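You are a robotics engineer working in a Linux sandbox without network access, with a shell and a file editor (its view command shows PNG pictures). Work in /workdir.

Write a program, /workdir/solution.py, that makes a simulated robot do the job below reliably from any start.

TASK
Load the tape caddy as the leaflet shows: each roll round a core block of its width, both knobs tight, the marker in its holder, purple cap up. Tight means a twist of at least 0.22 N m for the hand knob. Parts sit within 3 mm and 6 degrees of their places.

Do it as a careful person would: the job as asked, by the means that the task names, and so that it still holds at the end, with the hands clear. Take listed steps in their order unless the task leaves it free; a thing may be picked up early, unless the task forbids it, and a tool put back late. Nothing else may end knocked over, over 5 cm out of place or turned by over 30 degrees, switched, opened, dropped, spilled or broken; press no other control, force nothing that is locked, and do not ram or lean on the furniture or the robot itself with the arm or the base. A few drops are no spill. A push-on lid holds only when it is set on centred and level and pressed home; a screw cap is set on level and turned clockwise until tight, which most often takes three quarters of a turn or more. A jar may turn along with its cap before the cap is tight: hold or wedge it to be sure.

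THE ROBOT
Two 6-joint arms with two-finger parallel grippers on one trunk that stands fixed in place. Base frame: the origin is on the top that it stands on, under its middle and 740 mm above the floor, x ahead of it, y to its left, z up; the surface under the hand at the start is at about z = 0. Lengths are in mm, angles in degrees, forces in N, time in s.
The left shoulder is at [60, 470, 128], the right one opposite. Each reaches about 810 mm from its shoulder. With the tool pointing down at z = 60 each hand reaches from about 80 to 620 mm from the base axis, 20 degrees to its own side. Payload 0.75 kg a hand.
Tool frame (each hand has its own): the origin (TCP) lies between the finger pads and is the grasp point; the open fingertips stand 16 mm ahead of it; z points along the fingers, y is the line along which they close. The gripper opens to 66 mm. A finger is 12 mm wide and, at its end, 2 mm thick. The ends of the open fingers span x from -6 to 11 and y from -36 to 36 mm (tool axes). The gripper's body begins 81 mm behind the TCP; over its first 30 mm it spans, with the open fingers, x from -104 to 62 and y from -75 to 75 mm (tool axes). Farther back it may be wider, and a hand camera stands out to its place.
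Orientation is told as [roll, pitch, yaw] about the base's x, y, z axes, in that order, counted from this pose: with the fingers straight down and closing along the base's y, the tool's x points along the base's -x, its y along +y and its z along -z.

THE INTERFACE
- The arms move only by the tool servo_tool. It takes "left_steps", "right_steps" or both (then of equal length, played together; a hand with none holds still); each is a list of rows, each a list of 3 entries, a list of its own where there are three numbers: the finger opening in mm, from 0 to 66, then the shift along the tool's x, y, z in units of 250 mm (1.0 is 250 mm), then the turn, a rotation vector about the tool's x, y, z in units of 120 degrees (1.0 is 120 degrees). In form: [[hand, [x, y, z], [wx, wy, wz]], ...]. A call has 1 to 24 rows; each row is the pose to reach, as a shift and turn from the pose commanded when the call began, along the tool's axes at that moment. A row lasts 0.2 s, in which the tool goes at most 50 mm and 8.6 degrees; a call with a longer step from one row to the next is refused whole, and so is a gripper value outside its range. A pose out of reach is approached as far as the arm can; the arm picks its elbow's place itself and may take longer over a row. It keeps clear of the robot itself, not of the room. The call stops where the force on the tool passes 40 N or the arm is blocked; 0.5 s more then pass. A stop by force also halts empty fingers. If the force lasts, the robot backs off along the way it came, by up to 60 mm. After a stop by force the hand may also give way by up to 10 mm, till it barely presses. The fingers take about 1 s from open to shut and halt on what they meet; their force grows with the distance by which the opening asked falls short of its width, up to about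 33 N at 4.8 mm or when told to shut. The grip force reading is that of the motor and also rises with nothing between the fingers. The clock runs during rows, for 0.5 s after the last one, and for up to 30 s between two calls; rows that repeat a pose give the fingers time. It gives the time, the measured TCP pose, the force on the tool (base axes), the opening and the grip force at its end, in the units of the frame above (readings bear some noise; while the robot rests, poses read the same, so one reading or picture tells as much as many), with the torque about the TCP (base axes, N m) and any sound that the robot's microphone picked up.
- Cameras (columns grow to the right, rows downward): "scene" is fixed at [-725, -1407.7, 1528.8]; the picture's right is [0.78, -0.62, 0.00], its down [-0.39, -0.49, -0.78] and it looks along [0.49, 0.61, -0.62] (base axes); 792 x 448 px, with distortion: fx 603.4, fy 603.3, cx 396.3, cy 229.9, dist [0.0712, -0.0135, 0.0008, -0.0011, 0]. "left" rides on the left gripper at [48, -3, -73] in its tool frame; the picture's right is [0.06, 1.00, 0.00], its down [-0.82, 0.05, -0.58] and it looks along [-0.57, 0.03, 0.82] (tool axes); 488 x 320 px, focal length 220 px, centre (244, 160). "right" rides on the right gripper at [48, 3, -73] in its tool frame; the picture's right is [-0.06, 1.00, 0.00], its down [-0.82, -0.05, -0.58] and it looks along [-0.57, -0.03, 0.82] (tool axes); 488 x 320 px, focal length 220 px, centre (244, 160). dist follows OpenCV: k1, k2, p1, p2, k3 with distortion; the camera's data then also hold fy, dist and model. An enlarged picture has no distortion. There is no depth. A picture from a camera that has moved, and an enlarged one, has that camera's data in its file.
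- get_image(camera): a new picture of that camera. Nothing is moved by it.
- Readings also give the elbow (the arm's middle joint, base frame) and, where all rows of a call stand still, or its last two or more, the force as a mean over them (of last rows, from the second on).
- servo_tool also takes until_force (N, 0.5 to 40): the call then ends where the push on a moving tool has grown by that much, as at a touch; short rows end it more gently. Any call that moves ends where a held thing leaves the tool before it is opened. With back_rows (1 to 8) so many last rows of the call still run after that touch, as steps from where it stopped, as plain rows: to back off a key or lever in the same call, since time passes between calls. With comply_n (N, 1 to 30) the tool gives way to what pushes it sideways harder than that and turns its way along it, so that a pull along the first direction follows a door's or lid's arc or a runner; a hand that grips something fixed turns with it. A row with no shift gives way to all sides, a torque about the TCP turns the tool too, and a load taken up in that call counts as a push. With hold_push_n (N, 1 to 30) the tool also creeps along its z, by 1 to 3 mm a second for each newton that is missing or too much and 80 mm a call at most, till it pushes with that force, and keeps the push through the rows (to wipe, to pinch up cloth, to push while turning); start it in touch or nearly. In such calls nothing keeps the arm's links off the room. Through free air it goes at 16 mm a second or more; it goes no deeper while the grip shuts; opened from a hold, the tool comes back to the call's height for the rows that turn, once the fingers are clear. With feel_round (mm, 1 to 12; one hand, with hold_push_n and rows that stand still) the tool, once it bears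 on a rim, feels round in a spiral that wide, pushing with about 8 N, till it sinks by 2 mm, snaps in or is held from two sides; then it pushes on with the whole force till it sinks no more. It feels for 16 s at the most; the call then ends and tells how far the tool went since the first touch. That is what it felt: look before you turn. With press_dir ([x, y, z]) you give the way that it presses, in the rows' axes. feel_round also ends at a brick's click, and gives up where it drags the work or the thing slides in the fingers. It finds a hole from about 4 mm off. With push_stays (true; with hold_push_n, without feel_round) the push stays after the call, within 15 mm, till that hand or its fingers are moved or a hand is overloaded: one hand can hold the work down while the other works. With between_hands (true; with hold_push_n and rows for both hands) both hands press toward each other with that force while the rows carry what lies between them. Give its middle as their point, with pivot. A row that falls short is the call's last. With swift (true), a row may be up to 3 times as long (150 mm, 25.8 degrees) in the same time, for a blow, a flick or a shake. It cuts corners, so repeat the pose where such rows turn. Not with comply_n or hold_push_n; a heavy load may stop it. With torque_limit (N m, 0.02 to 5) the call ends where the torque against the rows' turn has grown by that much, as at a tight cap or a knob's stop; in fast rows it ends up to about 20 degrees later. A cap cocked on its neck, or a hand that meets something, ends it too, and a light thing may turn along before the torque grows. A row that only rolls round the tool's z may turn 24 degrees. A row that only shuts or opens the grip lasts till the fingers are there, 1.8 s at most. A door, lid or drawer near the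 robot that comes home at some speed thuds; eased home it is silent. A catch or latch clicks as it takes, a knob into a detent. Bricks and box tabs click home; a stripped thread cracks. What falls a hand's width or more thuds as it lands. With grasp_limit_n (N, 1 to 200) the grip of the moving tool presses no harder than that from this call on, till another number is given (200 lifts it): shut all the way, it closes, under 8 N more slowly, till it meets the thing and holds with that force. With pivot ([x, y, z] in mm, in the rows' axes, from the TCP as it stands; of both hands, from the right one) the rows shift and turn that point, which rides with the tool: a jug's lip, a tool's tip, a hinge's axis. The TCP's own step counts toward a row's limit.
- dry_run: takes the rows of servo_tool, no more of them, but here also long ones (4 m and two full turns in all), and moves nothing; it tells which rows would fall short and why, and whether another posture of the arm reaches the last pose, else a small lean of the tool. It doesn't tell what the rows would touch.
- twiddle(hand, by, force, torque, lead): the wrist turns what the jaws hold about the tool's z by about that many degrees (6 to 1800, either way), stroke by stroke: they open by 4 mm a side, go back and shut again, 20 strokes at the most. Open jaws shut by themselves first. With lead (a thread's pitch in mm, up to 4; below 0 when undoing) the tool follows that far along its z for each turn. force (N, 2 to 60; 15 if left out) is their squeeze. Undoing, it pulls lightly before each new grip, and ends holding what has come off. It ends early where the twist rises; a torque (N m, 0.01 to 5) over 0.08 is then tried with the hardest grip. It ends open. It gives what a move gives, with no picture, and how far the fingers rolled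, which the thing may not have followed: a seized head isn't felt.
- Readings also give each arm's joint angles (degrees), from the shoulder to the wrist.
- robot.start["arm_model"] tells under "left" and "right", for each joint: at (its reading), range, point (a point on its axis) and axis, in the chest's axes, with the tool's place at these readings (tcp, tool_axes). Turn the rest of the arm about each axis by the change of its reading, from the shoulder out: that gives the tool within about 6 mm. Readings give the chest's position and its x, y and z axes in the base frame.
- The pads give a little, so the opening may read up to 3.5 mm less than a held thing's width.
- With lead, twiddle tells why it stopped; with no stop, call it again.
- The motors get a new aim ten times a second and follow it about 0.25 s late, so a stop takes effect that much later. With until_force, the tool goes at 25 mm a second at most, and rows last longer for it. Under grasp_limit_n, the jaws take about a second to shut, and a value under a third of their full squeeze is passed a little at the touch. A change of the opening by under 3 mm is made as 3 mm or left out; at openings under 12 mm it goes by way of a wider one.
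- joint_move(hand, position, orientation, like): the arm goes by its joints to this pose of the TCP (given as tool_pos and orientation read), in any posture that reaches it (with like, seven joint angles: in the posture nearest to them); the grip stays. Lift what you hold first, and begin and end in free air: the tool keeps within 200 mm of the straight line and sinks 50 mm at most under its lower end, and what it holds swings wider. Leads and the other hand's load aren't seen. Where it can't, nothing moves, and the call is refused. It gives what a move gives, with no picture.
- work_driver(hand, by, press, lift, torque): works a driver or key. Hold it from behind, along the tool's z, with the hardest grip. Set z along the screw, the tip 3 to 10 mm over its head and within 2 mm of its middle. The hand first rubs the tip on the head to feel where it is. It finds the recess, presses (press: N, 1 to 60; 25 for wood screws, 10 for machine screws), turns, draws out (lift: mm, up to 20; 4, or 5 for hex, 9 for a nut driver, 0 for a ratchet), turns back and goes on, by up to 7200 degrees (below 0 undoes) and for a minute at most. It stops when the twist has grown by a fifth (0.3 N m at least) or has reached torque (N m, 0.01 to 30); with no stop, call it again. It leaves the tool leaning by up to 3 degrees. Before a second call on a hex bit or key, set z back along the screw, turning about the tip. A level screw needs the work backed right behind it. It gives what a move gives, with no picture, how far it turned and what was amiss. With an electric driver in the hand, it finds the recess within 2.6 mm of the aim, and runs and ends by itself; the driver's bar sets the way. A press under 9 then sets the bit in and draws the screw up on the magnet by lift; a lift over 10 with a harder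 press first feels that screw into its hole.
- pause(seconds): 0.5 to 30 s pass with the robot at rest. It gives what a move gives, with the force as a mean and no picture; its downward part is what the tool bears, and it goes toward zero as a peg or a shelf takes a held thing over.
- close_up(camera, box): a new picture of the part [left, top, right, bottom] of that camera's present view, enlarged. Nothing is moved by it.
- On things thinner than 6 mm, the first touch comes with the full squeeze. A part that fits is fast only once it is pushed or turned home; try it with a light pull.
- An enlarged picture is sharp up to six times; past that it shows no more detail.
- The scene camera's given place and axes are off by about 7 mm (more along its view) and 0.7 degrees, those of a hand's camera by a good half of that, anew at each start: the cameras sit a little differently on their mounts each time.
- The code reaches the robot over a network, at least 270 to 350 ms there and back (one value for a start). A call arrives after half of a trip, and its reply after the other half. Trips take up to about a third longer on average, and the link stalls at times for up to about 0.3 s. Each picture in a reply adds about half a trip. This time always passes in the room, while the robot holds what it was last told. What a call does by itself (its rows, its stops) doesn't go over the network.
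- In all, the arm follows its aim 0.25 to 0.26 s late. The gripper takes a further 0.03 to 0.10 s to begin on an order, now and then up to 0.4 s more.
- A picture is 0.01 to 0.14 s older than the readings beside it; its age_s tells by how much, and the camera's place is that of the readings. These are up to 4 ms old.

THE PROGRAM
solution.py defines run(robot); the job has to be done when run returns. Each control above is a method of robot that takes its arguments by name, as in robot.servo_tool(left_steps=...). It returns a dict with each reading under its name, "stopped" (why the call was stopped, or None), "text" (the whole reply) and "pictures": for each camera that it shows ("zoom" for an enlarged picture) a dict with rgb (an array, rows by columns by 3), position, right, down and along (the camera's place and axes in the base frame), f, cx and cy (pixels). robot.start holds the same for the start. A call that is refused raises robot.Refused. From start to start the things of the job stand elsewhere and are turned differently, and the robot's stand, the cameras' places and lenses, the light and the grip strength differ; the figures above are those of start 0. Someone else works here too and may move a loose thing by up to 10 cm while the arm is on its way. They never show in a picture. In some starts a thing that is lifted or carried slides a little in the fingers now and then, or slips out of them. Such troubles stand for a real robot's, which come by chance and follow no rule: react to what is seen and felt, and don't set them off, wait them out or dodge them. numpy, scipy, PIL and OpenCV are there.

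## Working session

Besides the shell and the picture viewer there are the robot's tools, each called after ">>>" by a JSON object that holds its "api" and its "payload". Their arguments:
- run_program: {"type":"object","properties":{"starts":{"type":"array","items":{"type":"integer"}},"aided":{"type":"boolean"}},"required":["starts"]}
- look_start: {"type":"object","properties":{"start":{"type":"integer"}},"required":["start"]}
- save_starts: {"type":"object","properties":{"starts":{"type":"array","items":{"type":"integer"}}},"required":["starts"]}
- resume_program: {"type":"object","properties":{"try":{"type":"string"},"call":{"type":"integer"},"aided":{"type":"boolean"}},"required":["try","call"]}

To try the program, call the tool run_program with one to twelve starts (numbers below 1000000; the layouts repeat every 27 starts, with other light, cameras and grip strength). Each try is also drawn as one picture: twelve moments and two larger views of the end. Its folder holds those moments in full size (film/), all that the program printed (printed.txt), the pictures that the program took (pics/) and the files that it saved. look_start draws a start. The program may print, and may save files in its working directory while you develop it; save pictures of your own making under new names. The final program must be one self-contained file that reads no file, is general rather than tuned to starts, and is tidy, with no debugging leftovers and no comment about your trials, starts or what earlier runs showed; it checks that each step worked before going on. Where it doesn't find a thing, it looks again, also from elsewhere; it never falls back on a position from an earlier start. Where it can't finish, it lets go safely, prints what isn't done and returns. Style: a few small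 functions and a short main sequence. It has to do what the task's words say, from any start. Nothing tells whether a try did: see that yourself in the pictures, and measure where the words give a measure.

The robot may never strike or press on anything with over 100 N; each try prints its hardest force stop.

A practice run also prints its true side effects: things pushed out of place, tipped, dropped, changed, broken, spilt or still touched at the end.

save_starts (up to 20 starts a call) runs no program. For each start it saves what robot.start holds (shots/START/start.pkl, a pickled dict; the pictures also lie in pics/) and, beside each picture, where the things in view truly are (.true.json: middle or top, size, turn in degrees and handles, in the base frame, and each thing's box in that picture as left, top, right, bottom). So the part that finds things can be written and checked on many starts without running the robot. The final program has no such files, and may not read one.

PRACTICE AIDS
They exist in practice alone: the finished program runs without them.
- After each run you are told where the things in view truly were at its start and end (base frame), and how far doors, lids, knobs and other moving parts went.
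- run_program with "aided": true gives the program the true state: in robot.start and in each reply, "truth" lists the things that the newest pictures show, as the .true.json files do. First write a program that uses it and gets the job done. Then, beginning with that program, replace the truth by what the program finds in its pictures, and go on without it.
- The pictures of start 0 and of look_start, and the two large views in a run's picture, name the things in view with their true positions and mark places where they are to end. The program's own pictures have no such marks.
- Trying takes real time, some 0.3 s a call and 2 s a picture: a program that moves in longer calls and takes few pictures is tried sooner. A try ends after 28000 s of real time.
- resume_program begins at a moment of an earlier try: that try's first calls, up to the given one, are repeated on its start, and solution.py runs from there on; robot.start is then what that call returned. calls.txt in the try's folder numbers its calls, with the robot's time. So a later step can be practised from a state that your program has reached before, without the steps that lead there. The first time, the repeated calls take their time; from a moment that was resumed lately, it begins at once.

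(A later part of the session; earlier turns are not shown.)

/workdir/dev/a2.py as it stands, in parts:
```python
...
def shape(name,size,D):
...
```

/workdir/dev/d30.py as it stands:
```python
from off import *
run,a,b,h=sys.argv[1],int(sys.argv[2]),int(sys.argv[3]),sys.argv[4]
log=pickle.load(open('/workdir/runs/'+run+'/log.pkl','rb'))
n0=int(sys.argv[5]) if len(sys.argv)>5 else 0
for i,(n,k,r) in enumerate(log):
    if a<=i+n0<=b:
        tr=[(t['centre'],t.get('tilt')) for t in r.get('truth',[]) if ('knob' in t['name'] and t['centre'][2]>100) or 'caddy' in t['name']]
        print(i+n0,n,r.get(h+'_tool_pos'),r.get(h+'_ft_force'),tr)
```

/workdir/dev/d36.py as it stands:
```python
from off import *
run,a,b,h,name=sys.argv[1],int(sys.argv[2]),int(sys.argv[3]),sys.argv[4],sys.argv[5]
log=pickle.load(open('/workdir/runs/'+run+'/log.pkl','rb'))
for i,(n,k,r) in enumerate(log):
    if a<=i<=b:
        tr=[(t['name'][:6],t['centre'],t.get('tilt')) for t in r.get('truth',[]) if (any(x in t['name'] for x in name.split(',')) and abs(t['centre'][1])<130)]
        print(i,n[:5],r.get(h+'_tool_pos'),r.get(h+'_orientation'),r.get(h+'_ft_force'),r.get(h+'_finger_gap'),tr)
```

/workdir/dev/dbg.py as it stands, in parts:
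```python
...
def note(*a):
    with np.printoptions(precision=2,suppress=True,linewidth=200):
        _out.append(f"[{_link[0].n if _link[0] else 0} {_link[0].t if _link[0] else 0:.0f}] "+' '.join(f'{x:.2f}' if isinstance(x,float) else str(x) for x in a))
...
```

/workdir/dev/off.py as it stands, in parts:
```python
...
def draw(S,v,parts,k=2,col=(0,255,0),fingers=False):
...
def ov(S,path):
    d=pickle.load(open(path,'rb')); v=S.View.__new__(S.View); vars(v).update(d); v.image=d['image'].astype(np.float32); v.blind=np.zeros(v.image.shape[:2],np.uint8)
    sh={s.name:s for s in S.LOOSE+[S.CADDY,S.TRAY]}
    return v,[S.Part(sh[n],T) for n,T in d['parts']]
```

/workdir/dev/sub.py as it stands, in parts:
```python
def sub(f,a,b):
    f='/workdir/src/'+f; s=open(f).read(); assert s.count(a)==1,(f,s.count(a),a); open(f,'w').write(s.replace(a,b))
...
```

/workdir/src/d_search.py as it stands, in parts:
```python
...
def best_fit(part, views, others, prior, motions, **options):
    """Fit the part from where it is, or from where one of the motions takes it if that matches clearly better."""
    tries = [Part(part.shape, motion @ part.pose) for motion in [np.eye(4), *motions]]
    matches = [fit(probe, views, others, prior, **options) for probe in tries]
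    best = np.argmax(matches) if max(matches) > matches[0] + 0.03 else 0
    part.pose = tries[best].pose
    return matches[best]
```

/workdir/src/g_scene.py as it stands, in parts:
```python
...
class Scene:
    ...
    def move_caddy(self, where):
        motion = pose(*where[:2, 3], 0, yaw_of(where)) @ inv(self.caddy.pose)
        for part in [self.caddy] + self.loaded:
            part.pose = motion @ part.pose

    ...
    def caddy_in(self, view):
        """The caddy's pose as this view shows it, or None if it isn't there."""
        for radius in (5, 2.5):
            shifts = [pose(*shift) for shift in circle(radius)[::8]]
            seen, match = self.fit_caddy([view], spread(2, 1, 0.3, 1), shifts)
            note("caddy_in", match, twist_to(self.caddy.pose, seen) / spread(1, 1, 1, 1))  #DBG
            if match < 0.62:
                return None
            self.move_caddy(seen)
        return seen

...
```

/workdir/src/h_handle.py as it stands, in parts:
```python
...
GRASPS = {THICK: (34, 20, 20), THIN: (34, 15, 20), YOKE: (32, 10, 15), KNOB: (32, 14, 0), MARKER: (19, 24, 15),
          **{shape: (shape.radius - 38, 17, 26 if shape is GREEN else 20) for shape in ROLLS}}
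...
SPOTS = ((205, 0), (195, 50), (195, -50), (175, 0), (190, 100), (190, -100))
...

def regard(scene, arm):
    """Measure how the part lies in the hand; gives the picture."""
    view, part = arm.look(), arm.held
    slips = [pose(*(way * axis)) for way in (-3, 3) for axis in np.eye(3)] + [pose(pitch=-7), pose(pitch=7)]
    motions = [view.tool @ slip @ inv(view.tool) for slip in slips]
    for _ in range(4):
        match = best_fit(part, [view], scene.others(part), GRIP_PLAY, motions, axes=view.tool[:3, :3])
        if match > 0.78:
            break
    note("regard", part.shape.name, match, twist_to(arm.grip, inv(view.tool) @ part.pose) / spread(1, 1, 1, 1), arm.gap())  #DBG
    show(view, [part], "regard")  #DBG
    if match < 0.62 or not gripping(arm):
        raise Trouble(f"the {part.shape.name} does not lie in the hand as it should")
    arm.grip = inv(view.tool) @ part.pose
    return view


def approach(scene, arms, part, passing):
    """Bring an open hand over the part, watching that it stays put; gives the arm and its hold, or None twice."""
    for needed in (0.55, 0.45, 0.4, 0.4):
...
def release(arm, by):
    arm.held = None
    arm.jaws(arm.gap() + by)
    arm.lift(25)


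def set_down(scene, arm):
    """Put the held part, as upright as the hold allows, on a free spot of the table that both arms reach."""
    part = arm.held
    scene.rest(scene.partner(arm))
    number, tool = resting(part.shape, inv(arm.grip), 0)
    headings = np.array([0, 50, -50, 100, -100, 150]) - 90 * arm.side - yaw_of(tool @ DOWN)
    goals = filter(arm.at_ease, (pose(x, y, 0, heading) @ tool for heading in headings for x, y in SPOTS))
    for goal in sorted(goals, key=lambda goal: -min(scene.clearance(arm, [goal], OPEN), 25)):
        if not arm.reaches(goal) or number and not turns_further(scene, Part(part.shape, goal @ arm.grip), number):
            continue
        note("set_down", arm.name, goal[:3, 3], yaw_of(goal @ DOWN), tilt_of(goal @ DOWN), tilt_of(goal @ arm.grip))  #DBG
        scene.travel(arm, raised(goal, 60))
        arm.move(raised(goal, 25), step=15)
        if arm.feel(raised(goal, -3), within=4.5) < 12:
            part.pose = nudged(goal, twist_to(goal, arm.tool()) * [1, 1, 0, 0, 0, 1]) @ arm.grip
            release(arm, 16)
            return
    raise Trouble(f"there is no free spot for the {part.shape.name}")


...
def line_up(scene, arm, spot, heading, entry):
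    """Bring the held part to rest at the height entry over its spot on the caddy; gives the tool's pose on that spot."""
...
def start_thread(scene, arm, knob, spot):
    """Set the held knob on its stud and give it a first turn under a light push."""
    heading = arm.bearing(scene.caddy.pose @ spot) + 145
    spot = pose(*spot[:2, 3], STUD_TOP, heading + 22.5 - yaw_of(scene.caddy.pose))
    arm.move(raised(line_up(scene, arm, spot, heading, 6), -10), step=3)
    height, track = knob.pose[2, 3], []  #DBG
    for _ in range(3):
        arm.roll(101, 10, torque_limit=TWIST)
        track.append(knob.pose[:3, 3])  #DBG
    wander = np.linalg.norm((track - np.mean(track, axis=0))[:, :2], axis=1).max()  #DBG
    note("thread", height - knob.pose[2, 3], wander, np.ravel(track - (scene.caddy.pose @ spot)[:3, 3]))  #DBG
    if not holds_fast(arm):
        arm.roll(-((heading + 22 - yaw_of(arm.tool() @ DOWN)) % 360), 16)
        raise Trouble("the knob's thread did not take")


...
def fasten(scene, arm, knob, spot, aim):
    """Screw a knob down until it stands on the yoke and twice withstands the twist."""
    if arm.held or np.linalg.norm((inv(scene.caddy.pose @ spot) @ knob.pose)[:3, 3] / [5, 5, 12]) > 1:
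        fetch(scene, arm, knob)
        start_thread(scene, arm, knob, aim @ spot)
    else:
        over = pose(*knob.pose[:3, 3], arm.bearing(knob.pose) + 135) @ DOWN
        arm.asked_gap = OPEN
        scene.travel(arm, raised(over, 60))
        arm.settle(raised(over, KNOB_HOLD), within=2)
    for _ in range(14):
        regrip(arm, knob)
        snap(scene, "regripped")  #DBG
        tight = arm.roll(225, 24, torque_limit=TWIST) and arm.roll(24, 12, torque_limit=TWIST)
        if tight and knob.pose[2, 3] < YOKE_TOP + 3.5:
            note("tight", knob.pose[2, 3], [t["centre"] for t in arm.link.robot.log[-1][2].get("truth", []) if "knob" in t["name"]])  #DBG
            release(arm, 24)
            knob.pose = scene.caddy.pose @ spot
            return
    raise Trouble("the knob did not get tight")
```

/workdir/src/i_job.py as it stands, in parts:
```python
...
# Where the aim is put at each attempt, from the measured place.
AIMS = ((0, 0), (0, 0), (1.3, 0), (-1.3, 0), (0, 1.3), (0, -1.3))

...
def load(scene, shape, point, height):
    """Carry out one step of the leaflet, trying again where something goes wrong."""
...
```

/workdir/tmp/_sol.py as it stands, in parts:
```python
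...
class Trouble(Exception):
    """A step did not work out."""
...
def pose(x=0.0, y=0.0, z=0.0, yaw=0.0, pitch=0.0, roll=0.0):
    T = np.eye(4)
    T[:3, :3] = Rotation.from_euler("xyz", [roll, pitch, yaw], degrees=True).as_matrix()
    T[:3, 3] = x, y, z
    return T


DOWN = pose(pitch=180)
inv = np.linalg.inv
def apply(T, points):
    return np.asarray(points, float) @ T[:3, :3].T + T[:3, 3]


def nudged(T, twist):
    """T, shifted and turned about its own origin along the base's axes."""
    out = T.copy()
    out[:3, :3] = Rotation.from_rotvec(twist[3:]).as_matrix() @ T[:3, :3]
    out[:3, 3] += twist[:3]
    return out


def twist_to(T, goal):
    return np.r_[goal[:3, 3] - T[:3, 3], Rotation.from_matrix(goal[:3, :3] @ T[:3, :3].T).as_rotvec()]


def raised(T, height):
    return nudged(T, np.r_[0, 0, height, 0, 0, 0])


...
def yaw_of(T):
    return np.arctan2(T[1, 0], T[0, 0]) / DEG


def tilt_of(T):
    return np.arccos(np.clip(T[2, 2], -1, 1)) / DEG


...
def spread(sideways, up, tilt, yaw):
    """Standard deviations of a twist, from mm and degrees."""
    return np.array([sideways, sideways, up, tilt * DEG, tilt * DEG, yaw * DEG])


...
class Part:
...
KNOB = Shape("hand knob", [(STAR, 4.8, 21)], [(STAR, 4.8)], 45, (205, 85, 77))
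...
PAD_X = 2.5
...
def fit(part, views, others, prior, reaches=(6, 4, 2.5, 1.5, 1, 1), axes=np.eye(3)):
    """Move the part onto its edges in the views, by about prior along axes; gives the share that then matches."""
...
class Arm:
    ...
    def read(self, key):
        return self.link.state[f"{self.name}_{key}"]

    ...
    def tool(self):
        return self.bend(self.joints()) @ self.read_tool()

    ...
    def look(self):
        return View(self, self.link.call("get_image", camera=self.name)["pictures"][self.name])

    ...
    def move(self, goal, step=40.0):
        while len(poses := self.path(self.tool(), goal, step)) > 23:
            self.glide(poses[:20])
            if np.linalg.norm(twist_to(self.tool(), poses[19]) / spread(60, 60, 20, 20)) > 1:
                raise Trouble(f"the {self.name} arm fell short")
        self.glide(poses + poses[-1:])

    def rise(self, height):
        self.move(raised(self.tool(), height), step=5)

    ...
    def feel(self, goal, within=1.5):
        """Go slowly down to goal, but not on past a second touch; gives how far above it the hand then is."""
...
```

View /workdir/tmp/m.png

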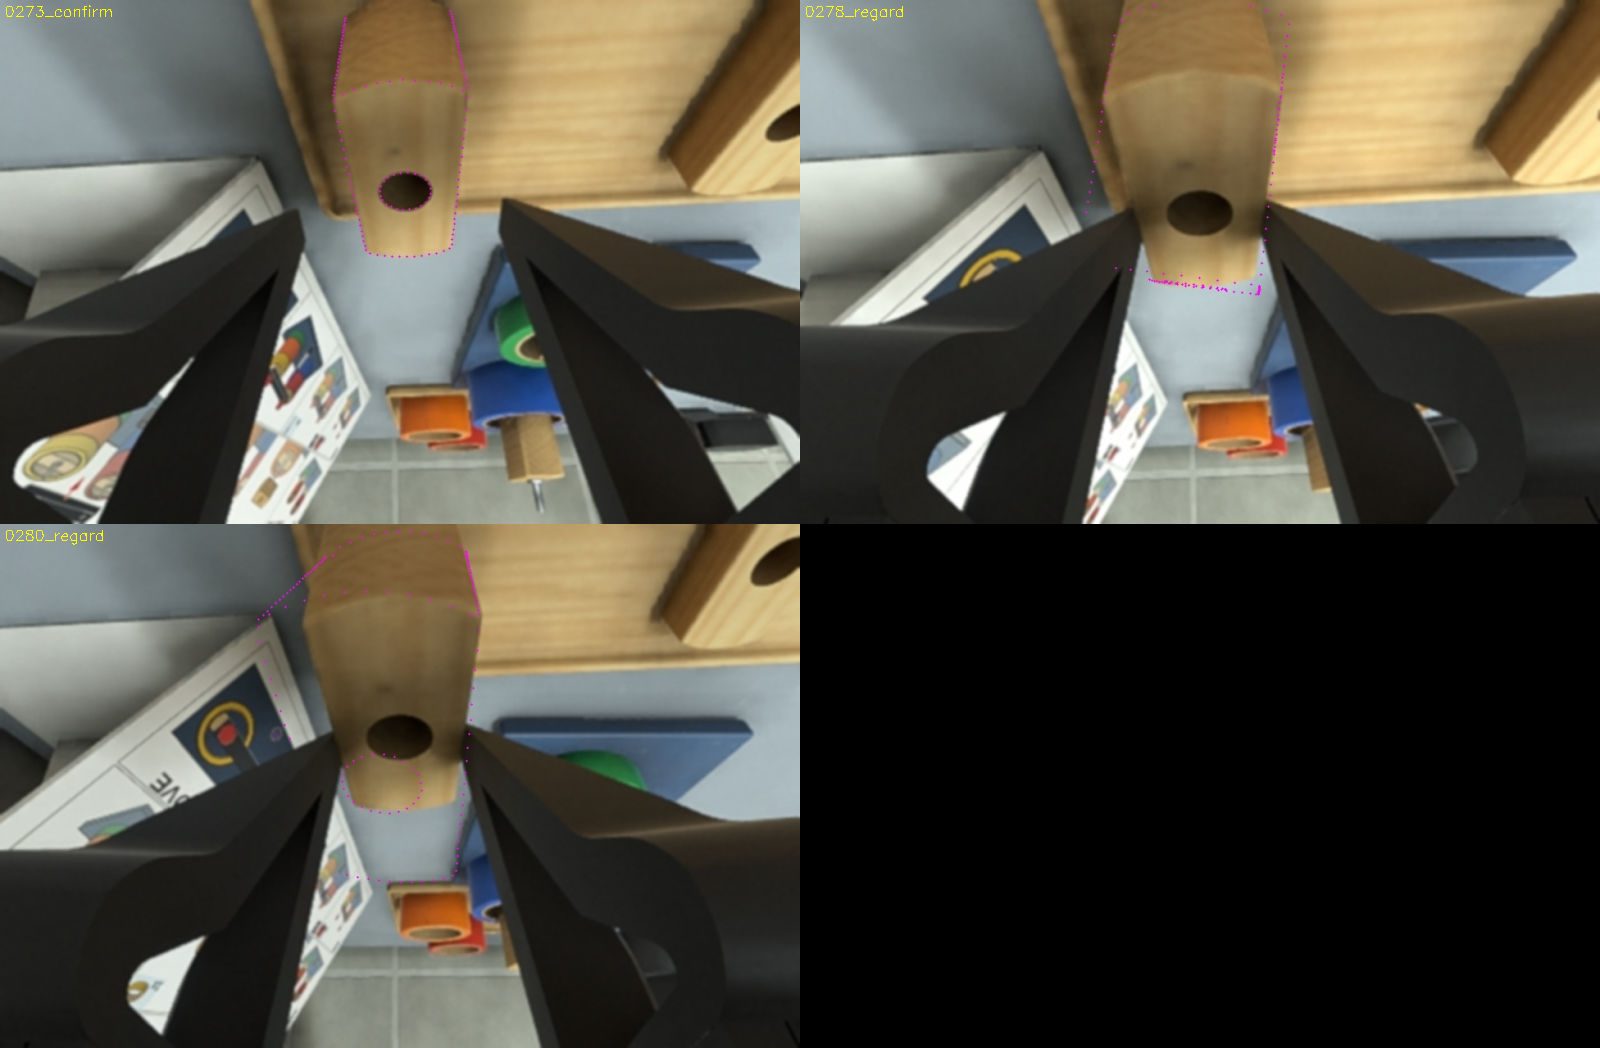

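```bash
cd /workdir/dev && python3 d30.py 029_start4 604 628 left | cut -c1-170; python3 d33.py 029_start4 029_start6 029_start7 029_start9 025_start3 | grep -i knob | cut -c1-150; grep -h -E "thread" ../runs/02[5-9]*/out.txt | sed -E 's/ +/ /g; s/\[ /[/g' | cut -c1-150
```

```text
604 servo_tool [407.5, 85.2, 191.1] [-7.2, 6.5, -3.1] [([385.0, 11.0, 72.0], 0), ([408.0, 85.0, 182.0], 1)]
605 servo_tool [411.8, 83.2, 172.1] [10.0, -9.6, 2.6] [([385.0, 11.0, 72.0], 0), ([412.0, 84.0, 163.0], 1)]
606 servo_tool [407.4, 84.7, 171.6] [8.6, -8.9, 2.4] [([385.0, 11.0, 72.0], 0), ([408.0, 85.0, 162.0], 2)]
607 get_image None None [([385.0, 11.0, 72.0], 0), ([407.0, 85.0, 162.0], 2)]
608 servo_tool [407.3, 84.3, 166.1] [3.2, -1.8, 2.2] [([385.0, 11.0, 72.0], 0), ([408.0, 85.0, 157.0], 2)]
609 servo_tool [406.1, 83.7, 165.4] [-1.0, 0.3, 1.2] [([385.0, 11.0, 72.0], 0), ([409.0, 82.0, 156.0], 2)]
610 servo_tool [406.7, 83.8, 162.9] [-3.3, 3.9, -2.4] [([385.0, 11.0, 72.0], 0), ([407.0, 80.0, 154.0], 2)]
611 servo_tool [405.9, 84.1, 165.1] [-5.8, 6.1, -2.2] [([385.0, 11.0, 72.0], 0), ([405.0, 83.0, 156.0], 1)]
612 servo_tool [406.1, 83.8, 169.0] [-3.9, 4.5, -2.2] [([385.0, 11.0, 72.0], 0), ([405.0, 83.0, 160.0], 2)]
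613 servo_tool [406.1, 84.2, 172.1] [-6.9, 8.0, -4.3] [([385.0, 11.0, 72.0], 0), ([405.0, 83.0, 163.0], 2)]
614 servo_tool [406.0, 84.3, 176.2] [-6.3, 7.5, -3.5] [([385.0, 11.0, 72.0], 0), ([405.0, 83.0, 167.0], 2)]
615 servo_tool [406.2, 84.3, 175.1] [-2.3, 3.5, -1.6] [([385.0, 11.0, 72.0], 0), ([406.0, 84.0, 166.0], 1)]
616 servo_tool [405.5, 85.3, 215.3] [-5.6, 6.4, -4.5] [([385.0, 11.0, 72.0], 0), ([406.0, 85.0, 206.0], 3)]
617 get_image None None [([385.0, 11.0, 72.0], 0), ([406.0, 85.0, 206.0], 3)]
618 servo_tool [371.1, 83.1, 184.1] [7.8, -9.5, 2.6] [([385.0, 11.0, 72.0], 0), ([372.0, 84.0, 175.0], 1)]
619 get_image None None [([385.0, 11.0, 72.0], 0), ([372.0, 84.0, 175.0], 1)]
620 servo_tool [406.2, 85.6, 202.7] [-6.8, 7.8, -3.5] [([385.0, 11.0, 72.0], 0), ([407.0, 86.0, 194.0], 2)]
621 servo_tool [411.2, 84.3, 172.5] [9.7, -10.2, 3.1] [([385.0, 11.0, 72.0], 0), ([412.0, 85.0, 164.0], 1)]
622 servo_tool [406.9, 84.1, 171.1] [8.3, -9.4, 2.3] [([385.0, 11.0, 72.0], 0), ([407.0, 85.0, 162.0], 1)]
623 get_image None None [([385.0, 11.0, 72.0], 0), ([407.0, 85.0, 162.0], 1)]
624 servo_tool [406.8, 84.0, 161.7] [6.0, -5.7, 6.4] [([385.0, 11.0, 72.0], 0), ([407.0, 85.0, 153.0], 0)]
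625 servo_tool [404.0, 86.5, 161.3] [3.1, -1.9, 7.3] [([385.0, 11.0, 72.0], 0), ([407.0, 85.0, 153.0], 0)]
626 servo_tool [407.2, 88.9, 160.9] [-7.3, 10.0, -6.5] [([385.0, 11.0, 72.0], 0), ([407.0, 85.0, 152.0], 0)]
627 servo_tool [408.8, 85.6, 160.8] [7.7, -5.5, 5.7] [([385.0, 11.0, 72.0], 0), ([407.0, 85.0, 152.0], 0)]
628 servo_tool [408.8, 85.6, 160.9] [-4.5, 5.4, -12.3] [([385.0, 11.0, 72.0], 0), ([407.0, 85.0, 152.0], 0)]
029_start4 607 settled hand knob believed [0.4  0.91] true [0.04 0.04] t2
029_start4 623 settled hand knob believed [0.71 0.53] true [-0.21  0.1 ] t1
029_start4 726 settled hand knob believed [0.05 0.3 ] true [0.51 0.6 ] t1
029_start6 490 settled hand knob believed [0.21 1.78] true [-0.47  0.16] t1
029_start6 586 settled hand knob believed [0.15 0.55] true [-1.09  0.43] t22
029_start6 605 settled hand knob believed [ 0.8  -0.69] true [-2.17  0.39] t22
029_start6 624 settled hand knob believed [ 0.9  -3.01] true [-0.19 -1.58] t1
029_start7 519 settled hand knob believed [-0.08  0.42] true [ 0.53 -0.39] t1
029_start7 617 settled hand knob believed [0.31 0.81] true [0.08 0.26] t2
029_start9 547 settled hand knob believed [ 0.74 -1.09] true [-0.47 -2.14] t1
029_start9 641 settled hand knob believed [ 1.2  -1.36] true [ 0.53 -0.57] t1
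025_start3 535 settled hand knob believed [-0.12  0.92] true [-0.31 -0.3 ] t1
025_start3 637 settled hand knob believed [-0.56  0.89] true [0.3  0.69] t1
[539 900] thread 3.27 0.48 [0.44 1.74 -2.13 0.83 1.88 -2.42 1.11 1.27 -2.82]
[641 1116] thread 1.09 0.99 [0.01 -0.67 -1.89 -1.1 -1.11 -2.43 -1.73 -0. -2.72]
[510 868] thread 0.16 2.82 [-6.43 0.67 -1.84 -2.81 2.74 -0.18 -1.7 -0.08 -1.6 ]
[511 872] TROUBLE the knob's thread did not take
[525 898] thread 1.71 2.61 [-5.44 0.55 -2.21 -2.61 3.1 -1.23 -0.78 0.29 -1.37]
[526 902] TROUBLE the knob's thread did not take
[543 936] thread 0.59 3.38 [-5.37 -0.47 -1.35 -3.08 2.69 -0.98 -0.18 3.21 -2.35]
[544 940] TROUBLE the knob's thread did not take
[569 991] thread 0.00 2.27 [-4.83 0.21 -0.01 -2.29 2.95 -1.71 -0.85 -0.5 -2.04]
[570 995] TROUBLE the knob's thread did not take
[585 1024] thread -0.71 2.05 [-4.22 -0.27 -0.37 -2.46 2.87 -1.55 -1.2 0.42 -0.68]
[586 1028] TROUBLE the knob's thread did not take
[602 1059] thread -2.42 2.53 [-7.33 0.6 1.9 -4.54 2.57 3.2 -2.64 -0.17 0.57]
[603 1063] TROUBLE the knob's thread did not take
[526 902] thread 0.00 0.00 [-20.91 -461.91 -137.19 -20.91 -461.91 -137.19 -20.91 -461.91 -137.19]
[529 908] TROUBLE the knob's thread did not take
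[546 942] thread 0.00 0.00 [-16.55 -460.25 -137.19 -16.55 -460.25 -137.19 -16.55 -460.25 -137.19]
[526 902] thread -0.02 1.62 [-2.37 -0.52 -1.61 -0.95 1.42 -0.43 0.45 -0.11 -1.52]
[529 908] TROUBLE the knob's thread did not take
[545 940] thread 0.88 0.51 [1. -1.16 -2.36 0.63 -0.33 -2.64 1.09 -0.8 -2.89]
[641 1149] thread 1.19 0.40 [-0.54 0.19 -1.76 -0.6 -0.36 -2.56 -0.75 -0.45 -2.77]
[611 1040] thread 0.95 3.59 [2.92 -2.6 1.16 0.27 -5.72 -1.28 -3.15 -1.62 0.78]
[615 1048] TROUBLE the knob's thread did not take
[627 1070] thread 0.86 0.57 [0.64 -0.44 -2.96 -0.09 -0.36 -3.29 0.1 0.44 -3.45]
[730 1294] thread 2.72 0.83 [0.32 -0.76 -1.2 -0.71 -0.05 -1.31 -0.13 0.52 -1.5 ]
[494 846] thread 0.97 0.48 [0.87 0.2 -2.5 0.2 -0.06 -2.42 0.11 0.59 -3.08]
[590 1056] thread 8.13 4.71 [4.2 -4.69 4.71 -0.15 1.47 -1.06 0.89 1.03 -2.66]
[597 1067] TROUBLE the knob's thread did not take
[609 1091] thread 0.37 4.71 [8.92 -8.02 1.74 7.03 -14.76 1.19 3.61 -13.45 1.92]
[614 1100] TROUBLE the knob's thread did not take
[628 1124] thread 0.33 0.46 [-0.44 -0.34 -2.13 -0.07 0.06 -1.32 0.08 0.33 -1.09]
[523 880] thread 0.95 0.55 [-0.01 0.9 -2.99 0.53 0.3 -2.98 -0.01 -0.05 -3.59]
[621 1087] thread 0.80 0.68 [-0.06 -0.47 -1.99 -1.05 -0.65 -2.19 -1.02 0.29 -2.39]
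[551 940] thread 1.24 0.30 [-1.25 0.62 -1.52 -1.69 0.69 -1.88 -1.57 1.01 -2.35]
[645 1145] thread 0.42 1.23 [0.28 1.49 -2.17 2.03 1.7 -2.26 2. -0.01 -2.65]
```

```bash
cd /workdir/dev && cat sub.py && python3 - <<'E'
from sub import *
sub('d_search.py','''    """Fit the part from where it is, or from where one of the motions takes it if that matches clearly better."""
    tries = [Part(part.shape, motion @ part.pose) for motion in [np.eye(4), *motions]]
    matches = [fit(probe, views, others, prior, **options) for probe in tries]
    best = np.argmax(matches) if max(matches) > matches[0] + 0.03 else 0
''','''    """Fit the part from where it is, or from where one of the motions takes it if that matches clearly better."""
    tries = [Part(part.shape, motion @ part.pose) for motion in [np.eye(4), *motions]]
    matches = [fit(probe, views, others, prior, **options) for probe in tries]
    doubts = [0.03 * (probe is not tries[0]) + 0.005 * tilt_of(inv(part.pose) @ probe.pose) for probe in tries]
    best = np.argmax(np.subtract(matches, doubts))
''')
sub('h_handle.py','''def regard(scene, arm):
    """Measure how the part lies in the hand; gives the picture."""
    view, part = arm.look(), arm.held
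    slips = [pose(*(way * axis)) for way in (-3, 3) for axis in np.eye(3)] + [pose(pitch=-7), pose(pitch=7)]
    motions = [view.tool @ slip @ inv(view.tool) for slip in slips]
''','''def fit_for_loading(shape, grip):
    """Is the part still deep enough in the fingers, and a knob in line with the wrist that is to turn it?"""
    depth = shape.top - apply(inv(grip), [PAD_X, 0, 16])[2]
    return depth > 0.4 * GRASPS[shape][1] and (shape is not KNOB or tilt_of(grip @ DOWN) < 7)


def regard(scene, arm):
    """Measure how the part lies in the hand; gives the picture."""
    view, part = arm.look(), arm.held
    slips = [pose(*(way * axis)) for way in (-3, 3) for axis in np.eye(3)] + [pose(pitch=-7), pose(pitch=7)]
    motions = [view.tool @ slip @ inv(view.tool) for slip in slips] + [pose(z=-slide) for slide in range(7, 24, 4)]
''')
sub('h_handle.py','''    arm.grip = inv(view.tool) @ part.pose
    return view
''','''    arm.grip = inv(view.tool) @ part.pose
    if not (arm.passing or fit_for_loading(part.shape, arm.grip)):
        arm.passing = True
        raise Trouble(f"the {part.shape.name} has slid in the fingers")
    return view
''')
sub('h_handle.py','''    goals = filter(arm.at_ease, (pose(x, y, 0, heading) @ tool for heading in headings for x, y in SPOTS))
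''','''    goals = filter(arm.at_ease, (pose(x, y, 0, heading) @ tool for heading in headings for x, y in SPOTS))
    leeway = 12
''')
sub('h_handle.py','''        if arm.feel(raised(goal, -3), within=4.5) < 12:
            part.pose = nudged(goal, twist_to(goal, arm.tool()) * [1, 1, 0, 0, 0, 1]) @ arm.grip
            release(arm, 16)
            return
''','''        short = arm.feel(raised(goal, -3), within=4.5)
        if short < leeway:
            part.pose = nudged(goal, twist_to(goal, arm.tool()) * [1, 1, 0, 0, 0, 1]) @ arm.grip
            release(arm, 16)
            return
        leeway = min(short + 4, 32)  # as early a touch on the next spot means that the part hangs low
''')
sub('h_handle.py','''    arm.move(raised(line_up(scene, arm, spot, heading, 6), -10), step=3)
''','''    arm.move(raised(line_up(scene, arm, spot, heading, 6), -6), step=3)
    for _ in range(5):
        note("  press", knob.pose[2, 3], arm.read("ft_force"))  #DBG
        if arm.read("ft_force")[2] < 7:
            arm.rise(-4)
''')
sub('h_handle.py','''            release(arm, 24)
            knob.pose = scene.caddy.pose @ spot
''','''            release(arm, 24)
            drag = twist_to(scene.caddy.pose @ spot, knob.pose) * [1, 1, 0, 0, 0, 0]
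            scene.move_caddy(nudged(scene.caddy.pose, 0.7 * drag))
            knob.pose = pose(*(scene.caddy.pose @ spot)[:3, 3], yaw_of(arm.tool() @ DOWN) + 22.5)
''')
sub('g_scene.py','''        for radius in (5, 2.5):
''','''        for radius, needed in ((5, 0.5), (2.5, 0.62)):
''')
sub('g_scene.py','if match < 0.62:\n                return None','if match < needed:\n                return None')
sub('i_job.py','AIMS = ((0, 0), (0, 0), (1.3, 0), (-1.3, 0), (0, 1.3), (0, -1.3))','AIMS = ((0, 0), (0, 0), (0, 0), (1.3, 0), (-1.3, 0), (0, 0), (0, 1.3), (0, -1.3), (0, 0))')
E
cat > d37.py <<'E'
# replay regard() on saved pictures from the logged prior grip
from off import *
import re,time
from multiprocessing import Pool
S=load(); S.show=lambda *a:None
def one(job):
    path,tw,m0,gap=job
    v,parts=ov(S,path); p=parts[0]; G=S.inv(v.tool)@p.pose
    G0=G.copy(); G0[:3,3]-=tw[:3]; G0[:3,:3]=S.Rotation.from_rotvec(tw[3:]*S.DEG).as_matrix().T@G[:3,:3]
    q=S.Part(p.shape,v.tool@G0); out=[]
    S.note=lambda *a:out.append(a)
    arm=types.SimpleNamespace(look=lambda:v,held=q,grip=G0,passing=False,gap=lambda:gap); scene=types.SimpleNamespace(others=lambda p:[])
    try: S.regard(scene,arm); r=''
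    except S.Trouble as t: r=str(t)
    d=S.twist_to(G,S.inv(v.tool)@q.pose)/S.spread(1,1,1,1)
    depth=p.shape.top-S.apply(S.inv(arm.grip),[S.PAD_X,0,16])[2]
    return path[14:],p.shape.name,m0,out[0][2],out[0][3],d,r,depth
jobs=[]
for run in sys.argv[1:]:
    for l in open(f'/workdir/runs/{run}/out.txt'):
        m=re.match(r'\[(\d+) \d+\] regard (.*?) (\d\.\d+) \[(.*)\] (\S+)',l)
        if m: jobs.append((f'/workdir/runs/{run}/ov/{int(m[1]):04d}_regard.pkl',np.array(m[4].split(),float),float(m[3]),float(m[5])))
with Pool(8) as P:
    res=P.map(one,[j for j in jobs if os.path.exists(j[0])])
for r in res:
    if np.abs(r[5]).max()>1.5 or r[6]: print(r[0],r[1],r[2],round(r[3],2),r[4],r[5],r[6],round(r[7],1))
print(len(res))
for n in set(r[1] for r in res): print(n,np.percentile([r[7] for r in res if r[1]==n],[0,5,50,100]))
E
nproc; time OMP_NUM_THREADS=1 python3 d37.py 029_start4 029_start6 029_start7 029_start9 025_start3 025_start8
```

```text
def sub(f,a,b):
    f='/workdir/src/'+f; s=open(f).read(); assert s.count(a)==1,(f,s.count(a),a); open(f,'w').write(s.replace(a,b))
def swap(f,start,end,new):
    """replace from the line starting with `start` up to (not including) `end`"""
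    f='/workdir/src/'+f; s=open(f).read(); assert s.count(start)==1,(f,start,s.count(start)); i=s.index(start); j=len(s) if end is None else s.index(end,i+1); open(f,'w').write(s[:i]+new+s[j:])
2
029_start4/ov/0278_regard.pkl thick core block 0.48 0.9 [ 6.56  0.49 17.13  0.2  -0.43  0.33] [ -3.53  -6.5   22.9   12.59 -28.83   0.63] the thick core block has slid in the fingers 2.9
029_start4/ov/0280_regard.pkl thick core block 0.48 0.9 [ 6.18  0.45 16.93  0.3  -0.61  0.15] [ 9.11 -1.53 20.34  5.91 11.87 -1.4 ] the thick core block has slid in the fingers 3.2
029_start4/ov/0580_regard.pkl hand knob 0.92 0.92 [ 0.07  0.61  0.57 -0.8   0.27 -0.81] [-0.   -0.02  0.01  0.04  0.01  0.08] the hand knob has slid in the fingers 14.9
029_start4/ov/0726_regard.pkl hand knob 0.86 0.89 [ 0.59  0.01 -0.71 -0.6   0.59 -0.04] [-0.08  0.12 -0.02 -1.53 -0.64 -0.89]  15.4
029_start6/ov/0580_regard.pkl hand knob 0.85 0.82 [-1.9   0.45  0.78 -0.25 -0.99  0.33] [ 1.18 -0.08  4.08  0.13 21.    0.34]  14.1
029_start6/ov/0582_regard.pkl hand knob 0.88 0.88 [ 0.21  0.58 -0.15 -0.19 -0.31  0.93] [-0.02  0.    0.   -0.06 -0.06  0.07] the hand knob has slid in the fingers 17.0
029_start6/ov/0586_regard.pkl hand knob 0.91 0.89 [ 1.19 -0.3  -2.05 -0.58  0.27 -0.27] [-0.02 -0.01  0.04 -0.02  0.02  0.04] the hand knob has slid in the fingers 19.4
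029_start6/ov/0599_regard.pkl hand knob 0.83 0.83 [-1.26  0.82 -1.    1.98 -1.3  -7.72] [ 0.02 -0.   -0.03  0.05 -0.02 -0.03] the hand knob has slid in the fingers 19.8
029_start6/ov/0601_regard.pkl hand knob 0.79 0.8 [ 0.58 -1.52 -0.72  2.65  0.14  3.21] [ 0.21 -0.63 -0.35  1.52  0.05  1.2 ] the hand knob has slid in the fingers 20.6
029_start6/ov/0605_regard.pkl hand knob 0.78 0.79 [ 0.56 -0.31 -1.01  2.58 -0.27 -0.61] [-0.91  0.51  2.75  2.95 -0.86 -3.25] the hand knob has slid in the fingers 21.4
029_start6/ov/0616_regard.pkl hand knob 0.88 0.88 [-1.32  0.8   0.07 -0.06 -1.16  2.76] [ 0.   -0.    0.    0.01  0.04  0.  ] the hand knob has slid in the fingers 23.7
029_start6/ov/0618_regard.pkl hand knob 0.89 0.89 [-0.5  -0.37  0.49  0.62 -0.61  1.06] [-0.    0.01  0.02 -0.01  0.06 -0.03] the hand knob has slid in the fingers 23.0
029_start6/ov/0624_regard.pkl hand knob 0.91 0.91 [ 0.26 -0.18 -0.84  0.48  0.21 -0.48] [ 0.02  0.   -0.03  0.01  0.03  0.01] the hand knob has slid in the fingers 23.9
029_start9/ov/0449_regard.pkl yellow tape 0.94 0.94 [ 1.79 -0.2  -0.33 -0.34 -0.12 -0.  ] [ 0.72 -0.81  0.86  1.7   1.39  0.01]  17.2
029_start9/ov/0472_regard.pkl yellow tape 0.76 0.86 [ 3.51 -2.35  2.42  0.94  5.55 -0.35] [ 6.04  0.    0.17  0.61  7.92 -0.2 ]  13.9
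328
red tape [16.92 17.31 18.14 18.87]
blue tape [17.55 17.71 18.08 19.31]
yellow tape [13.9  17.23 18.12 19.28]
marker [24.59 24.7  26.83 28.02]
yoke [10.08 10.13 11.29 12.07]
hand knob [12.99 13.5  14.46 23.85]
thick core block [ 2.89 19.23 21.37 25.32]
green tape [14.67 14.83 18.   19.45]
thin core block [13.99 14.44 15.99 18.13]
orange tape [14.81 15.89 17.97 20.95]
real	0m18.002s
user	0m35.138s
sys	0m0.213s
```

```bash
cd /workdir/dev && sed -n '/^\[46[0-9] /,/^\[490 /p' ../runs/029_start9/out.txt | grep -v SNAP | sed -E 's/ +/ /g; s/\[ /[/g' | cut -c1-140 | head -30; python3 d36.py 029_start9 466 482 right yellow | cut -c1-170
```

```text
[461 782] confirm yellow tape 0.66 [-1.89 -0.38 0.52 -0.02 0.01 0. ]
[463 784] confirm yellow tape 0.61 [-0.74 -0.18 0.48 0.02 0.01 0. ]
[464 787] feel [0.83 -0.55 -1.49 -0.07 0.02 -0.22] [-1.2, -5.1, 0.7]
[465 788] feel [1.32 -0.52 -0.2 0.2 -0.09 0.04] [-1.6, -6.8, 0.4]
[466 790] gap 13.30 26.70
[468 792] regard yellow tape 0.79 [-0.75 2.23 -1.15 -0.12 -0.24 0.04] 13.30
[472 799] regard yellow tape 0.76 [-2.53 -2.35 2.25 0.35 -2.37 -0.11] 13.30
[472 799] caddy_in 0.81 [0.2 0.41 0.36 0.62 -0.27 0.31]
[472 799] caddy_in 0.82 [0.01 0.04 0.36 0.62 -0.27 0.01]
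[475 807] settle [-0.24 -1.64 -1.33 -0.01 -0.12 0.09]
[476 809] settle [0.35 1.43 2.19 0.27 0.1 0.33]
[477 812] settle [-0.67 0.8 -0.86 -0.03 0.15 0.07]
[478 814] settle [-0.39 -0.51 0.7 -0.09 -0.24 -0.06]
[479 814] regard yellow tape 0.78 [-0.22 0.15 -0.08 -0.1 -0.36 0.03] 13.30
[479 814] off [-0.12 -0.76 0.73]
[480 818] feel [0.97 -1.99 -3.58 -0.37 0.43 -0.59] [1.9, 2.5, 2.7]
[484 822] caddy_in 0.76 [0.1 -0.52 0.5 -0.05 -0.02 -0.85]
[484 822] caddy_in 0.77 [0.1 -0.21 0.5 -0.03 -0.05 -0.1 ]
[484 822] placed yellow tape 0.94 [-1.59 0.05 0.38 0.22 0.57 0. ]
[486 822] pick right yoke [306.31 -319.74 25.16] 0.04 15.01 0
[489 829] confirm yoke 0.94 [-0.53 1.33 0.16 -0. 0.02 -0.06]
[491 831] confirm yoke 0.94 [-0.13 0.65 0.1 -0. 0.03 0.1 ]
[492 834] feel [1.09 -0.59 -0.26 0.1 -0.01 0.16] [1.1, 1.7, 2.3]
[493 835] feel [-0.16 -0.2 0.15 -0.05 -0.09 0.05] [0.8, 1.0, 2.5]
[494 837] gap 31.20 27.10
[496 839] regard yoke 0.94 [0.02 0.09 -0.19 0.23 0.29 -0.04] 31.20
[499 845] regard yoke 0.91 [0.32 0.18 -0.27 -0.36 -0.13 0.08] 31.20
[499 845] caddy_in 0.79 [-0.83 0.61 -0.52 0.29 0.18 0.58]
[499 845] caddy_in 0.83 [-0.29 0.28 -0.57 0.38 0.13 0.17]
[502 853] settle [1.25 -0.05 -1.17 0. 0.21 -0.26]
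466 servo [160.4, 11.0, 28.6] [2.8, -20.4, 71.0] [-1.1, -4.5, 0.8] 13.3 [('yellow', [203.0, -1.0, 13.0], 0)]
467 servo [161.7, 13.7, 63.6] [3.0, -20.7, 70.6] [0.1, -0.3, -5.0] 13.3 [('yellow', [205.0, 2.0, 47.0], 0)]
468 get_i None None None None [('yellow', [205.0, 2.0, 47.0], 0)]
469 servo [159.8, 11.6, 182.4] [3.3, -20.6, 71.6] [1.0, -0.1, -5.8] 13.3 [('yellow', [204.0, 1.0, 166.0], 0)]
470 servo [450.5, -80.5, 203.8] [1.5, -24.4, 93.5] [-9.0, -6.9, -4.9] 13.3 [('yellow', [494.0, -75.0, 186.0], 2)]
471 servo [450.2, -79.2, 197.9] [0.9, -23.1, 94.5] [3.3, 0.5, 1.8] 13.3 [('yellow', [494.0, -73.0, 181.0], 0)]
472 get_i None None None None [('yellow', [494.0, -73.0, 181.0], 0)]
473 servo [378.6, -90.5, 179.4] [2.3, -19.9, 93.3] [6.9, 7.4, 1.2] 13.3 [('yellow', [423.0, -87.0, 162.0], 3)]
474 servo [378.2, -92.7, 181.3] [-0.5, -21.6, 93.9] [-0.4, 0.6, -0.7] 13.3 [('yellow', [423.0, -88.0, 166.0], 2)]
475 servo [378.8, -89.1, 155.8] [1.4, -20.7, 93.1] [-0.3, -0.2, 0.8] 13.3 [('yellow', [423.0, -85.0, 139.0], 2)]
476 servo [378.2, -92.1, 152.2] [1.2, -20.4, 92.9] [-2.3, -1.1, -0.5] 13.3 [('yellow', [422.0, -88.0, 136.0], 2)]
477 servo [379.2, -91.5, 155.3] [1.1, -20.7, 93.2] [1.4, 0.8, 1.9] 13.3 [('yellow', [423.0, -88.0, 139.0], 2)]
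478 servo [379.0, -90.2, 153.8] [1.5, -20.8, 93.2] [1.1, 0.4, 1.6] 13.3 [('yellow', [423.0, -86.0, 137.0], 2)]
479 get_i None None None None [('yellow', [423.0, -86.0, 137.0], 2)]
480 servo [378.5, -88.4, 123.2] [0.6, -20.6, 93.7] [1.9, 2.5, 2.7] 13.3 [('yellow', [422.0, -84.0, 107.0], 2)]
481 servo [378.2, -88.2, 121.9] [0.8, -20.6, 93.6] [0.8, 1.2, 3.1] 20.3 [('yellow', [422.0, -84.0, 106.0], 0)]
482 servo [376.7, -90.2, 144.5] [1.2, -20.2, 93.7] [-0.3, 0.4, -4.6] 20.3 [('yellow', [422.0, -84.0, 106.0], 0)]
```

```bash
cd /workdir/dev && cat > d38.py <<'E'
from off import *
S=load()
v,parts=ov(S,'/workdir/runs/029_start9/ov/0472_regard.pkl'); k=parts[0]
G=S.inv(v.tool)@k.pose
def undo(G,tw):
    tw=np.array(tw); G0=G.copy(); G0[:3,3]-=tw[:3]; G0[:3,:3]=S.Rotation.from_rotvec(tw[3:]*S.DEG).as_matrix().T@G[:3,:3]; return G0
G0=undo(G,[-2.53,-2.35,2.25,0.35,-2.37,-0.11]); G1=undo(G0,-np.array([3.51,-2.35,2.42,0.94,5.55,-0.35]))
ims=[draw(S,v,[S.Part(k.shape,v.tool@g)],2) for g in (G0,G,G1)]+[draw(S,v,[],2)]
cv2.imwrite('/workdir/tmp/m.png',np.vstack([np.hstack(ims[:2]),np.hstack(ims[2:])]))
slips = [S.pose()]+[S.pose(*(way * axis)) for way in (-3, 3) for axis in np.eye(3)] + [S.pose(pitch=-7), S.pose(pitch=7)]
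for s in [v.tool@s@S.inv(v.tool) for s in slips]+[S.pose(z=-z) for z in range(7,24,4)]:
    q=S.Part(k.shape,s@v.tool@G0); m=S.fit(q,[v],[],S.GRIP_PLAY,axes=v.tool[:3,:3]); print(round(m,2),S.twist_to(G0,S.inv(v.tool)@q.pose)/S.spread(1,1,1,1))
E
python3 d38.py
```

```text
0.74 [-2.39 -2.24  2.16  0.3  -2.24 -0.1 ]
0.56 [-0.34 -3.73 -5.3   4.77 -0.2  -1.72]
0.56 [ 1.83  0.81 -1.47 -1.19  2.43  0.42]
0.59 [ 0.81 -2.64 -3.65  1.61 -0.13 -0.57]
0.66 [-2.12 -2.06  2.03  0.24 -1.99 -0.08]
0.67 [-2.27 -2.06  2.06  0.34 -2.12 -0.11]
0.69 [-2.32 -2.15  2.12  0.43 -2.15 -0.14]
0.75 [-2.8  -2.5   2.58  0.23 -2.69 -0.06]
0.46 [ 1.15 -3.15 -6.29  4.12  1.   -1.74]
0.39 [ 3.67 -4.43  3.29  2.7   3.13 -0.99]
0.26 [ 2.89 -1.4  11.15  6.62 -1.15 -2.34]
0.24 [ 8.14  1.55 11.91  0.24  3.27 -0.1 ]
0.27 [ 7.11  3.75 19.1  -4.45  3.25  1.57]
0.25 [ 8.21  1.24 22.08 -1.44 -0.02  0.51]
```

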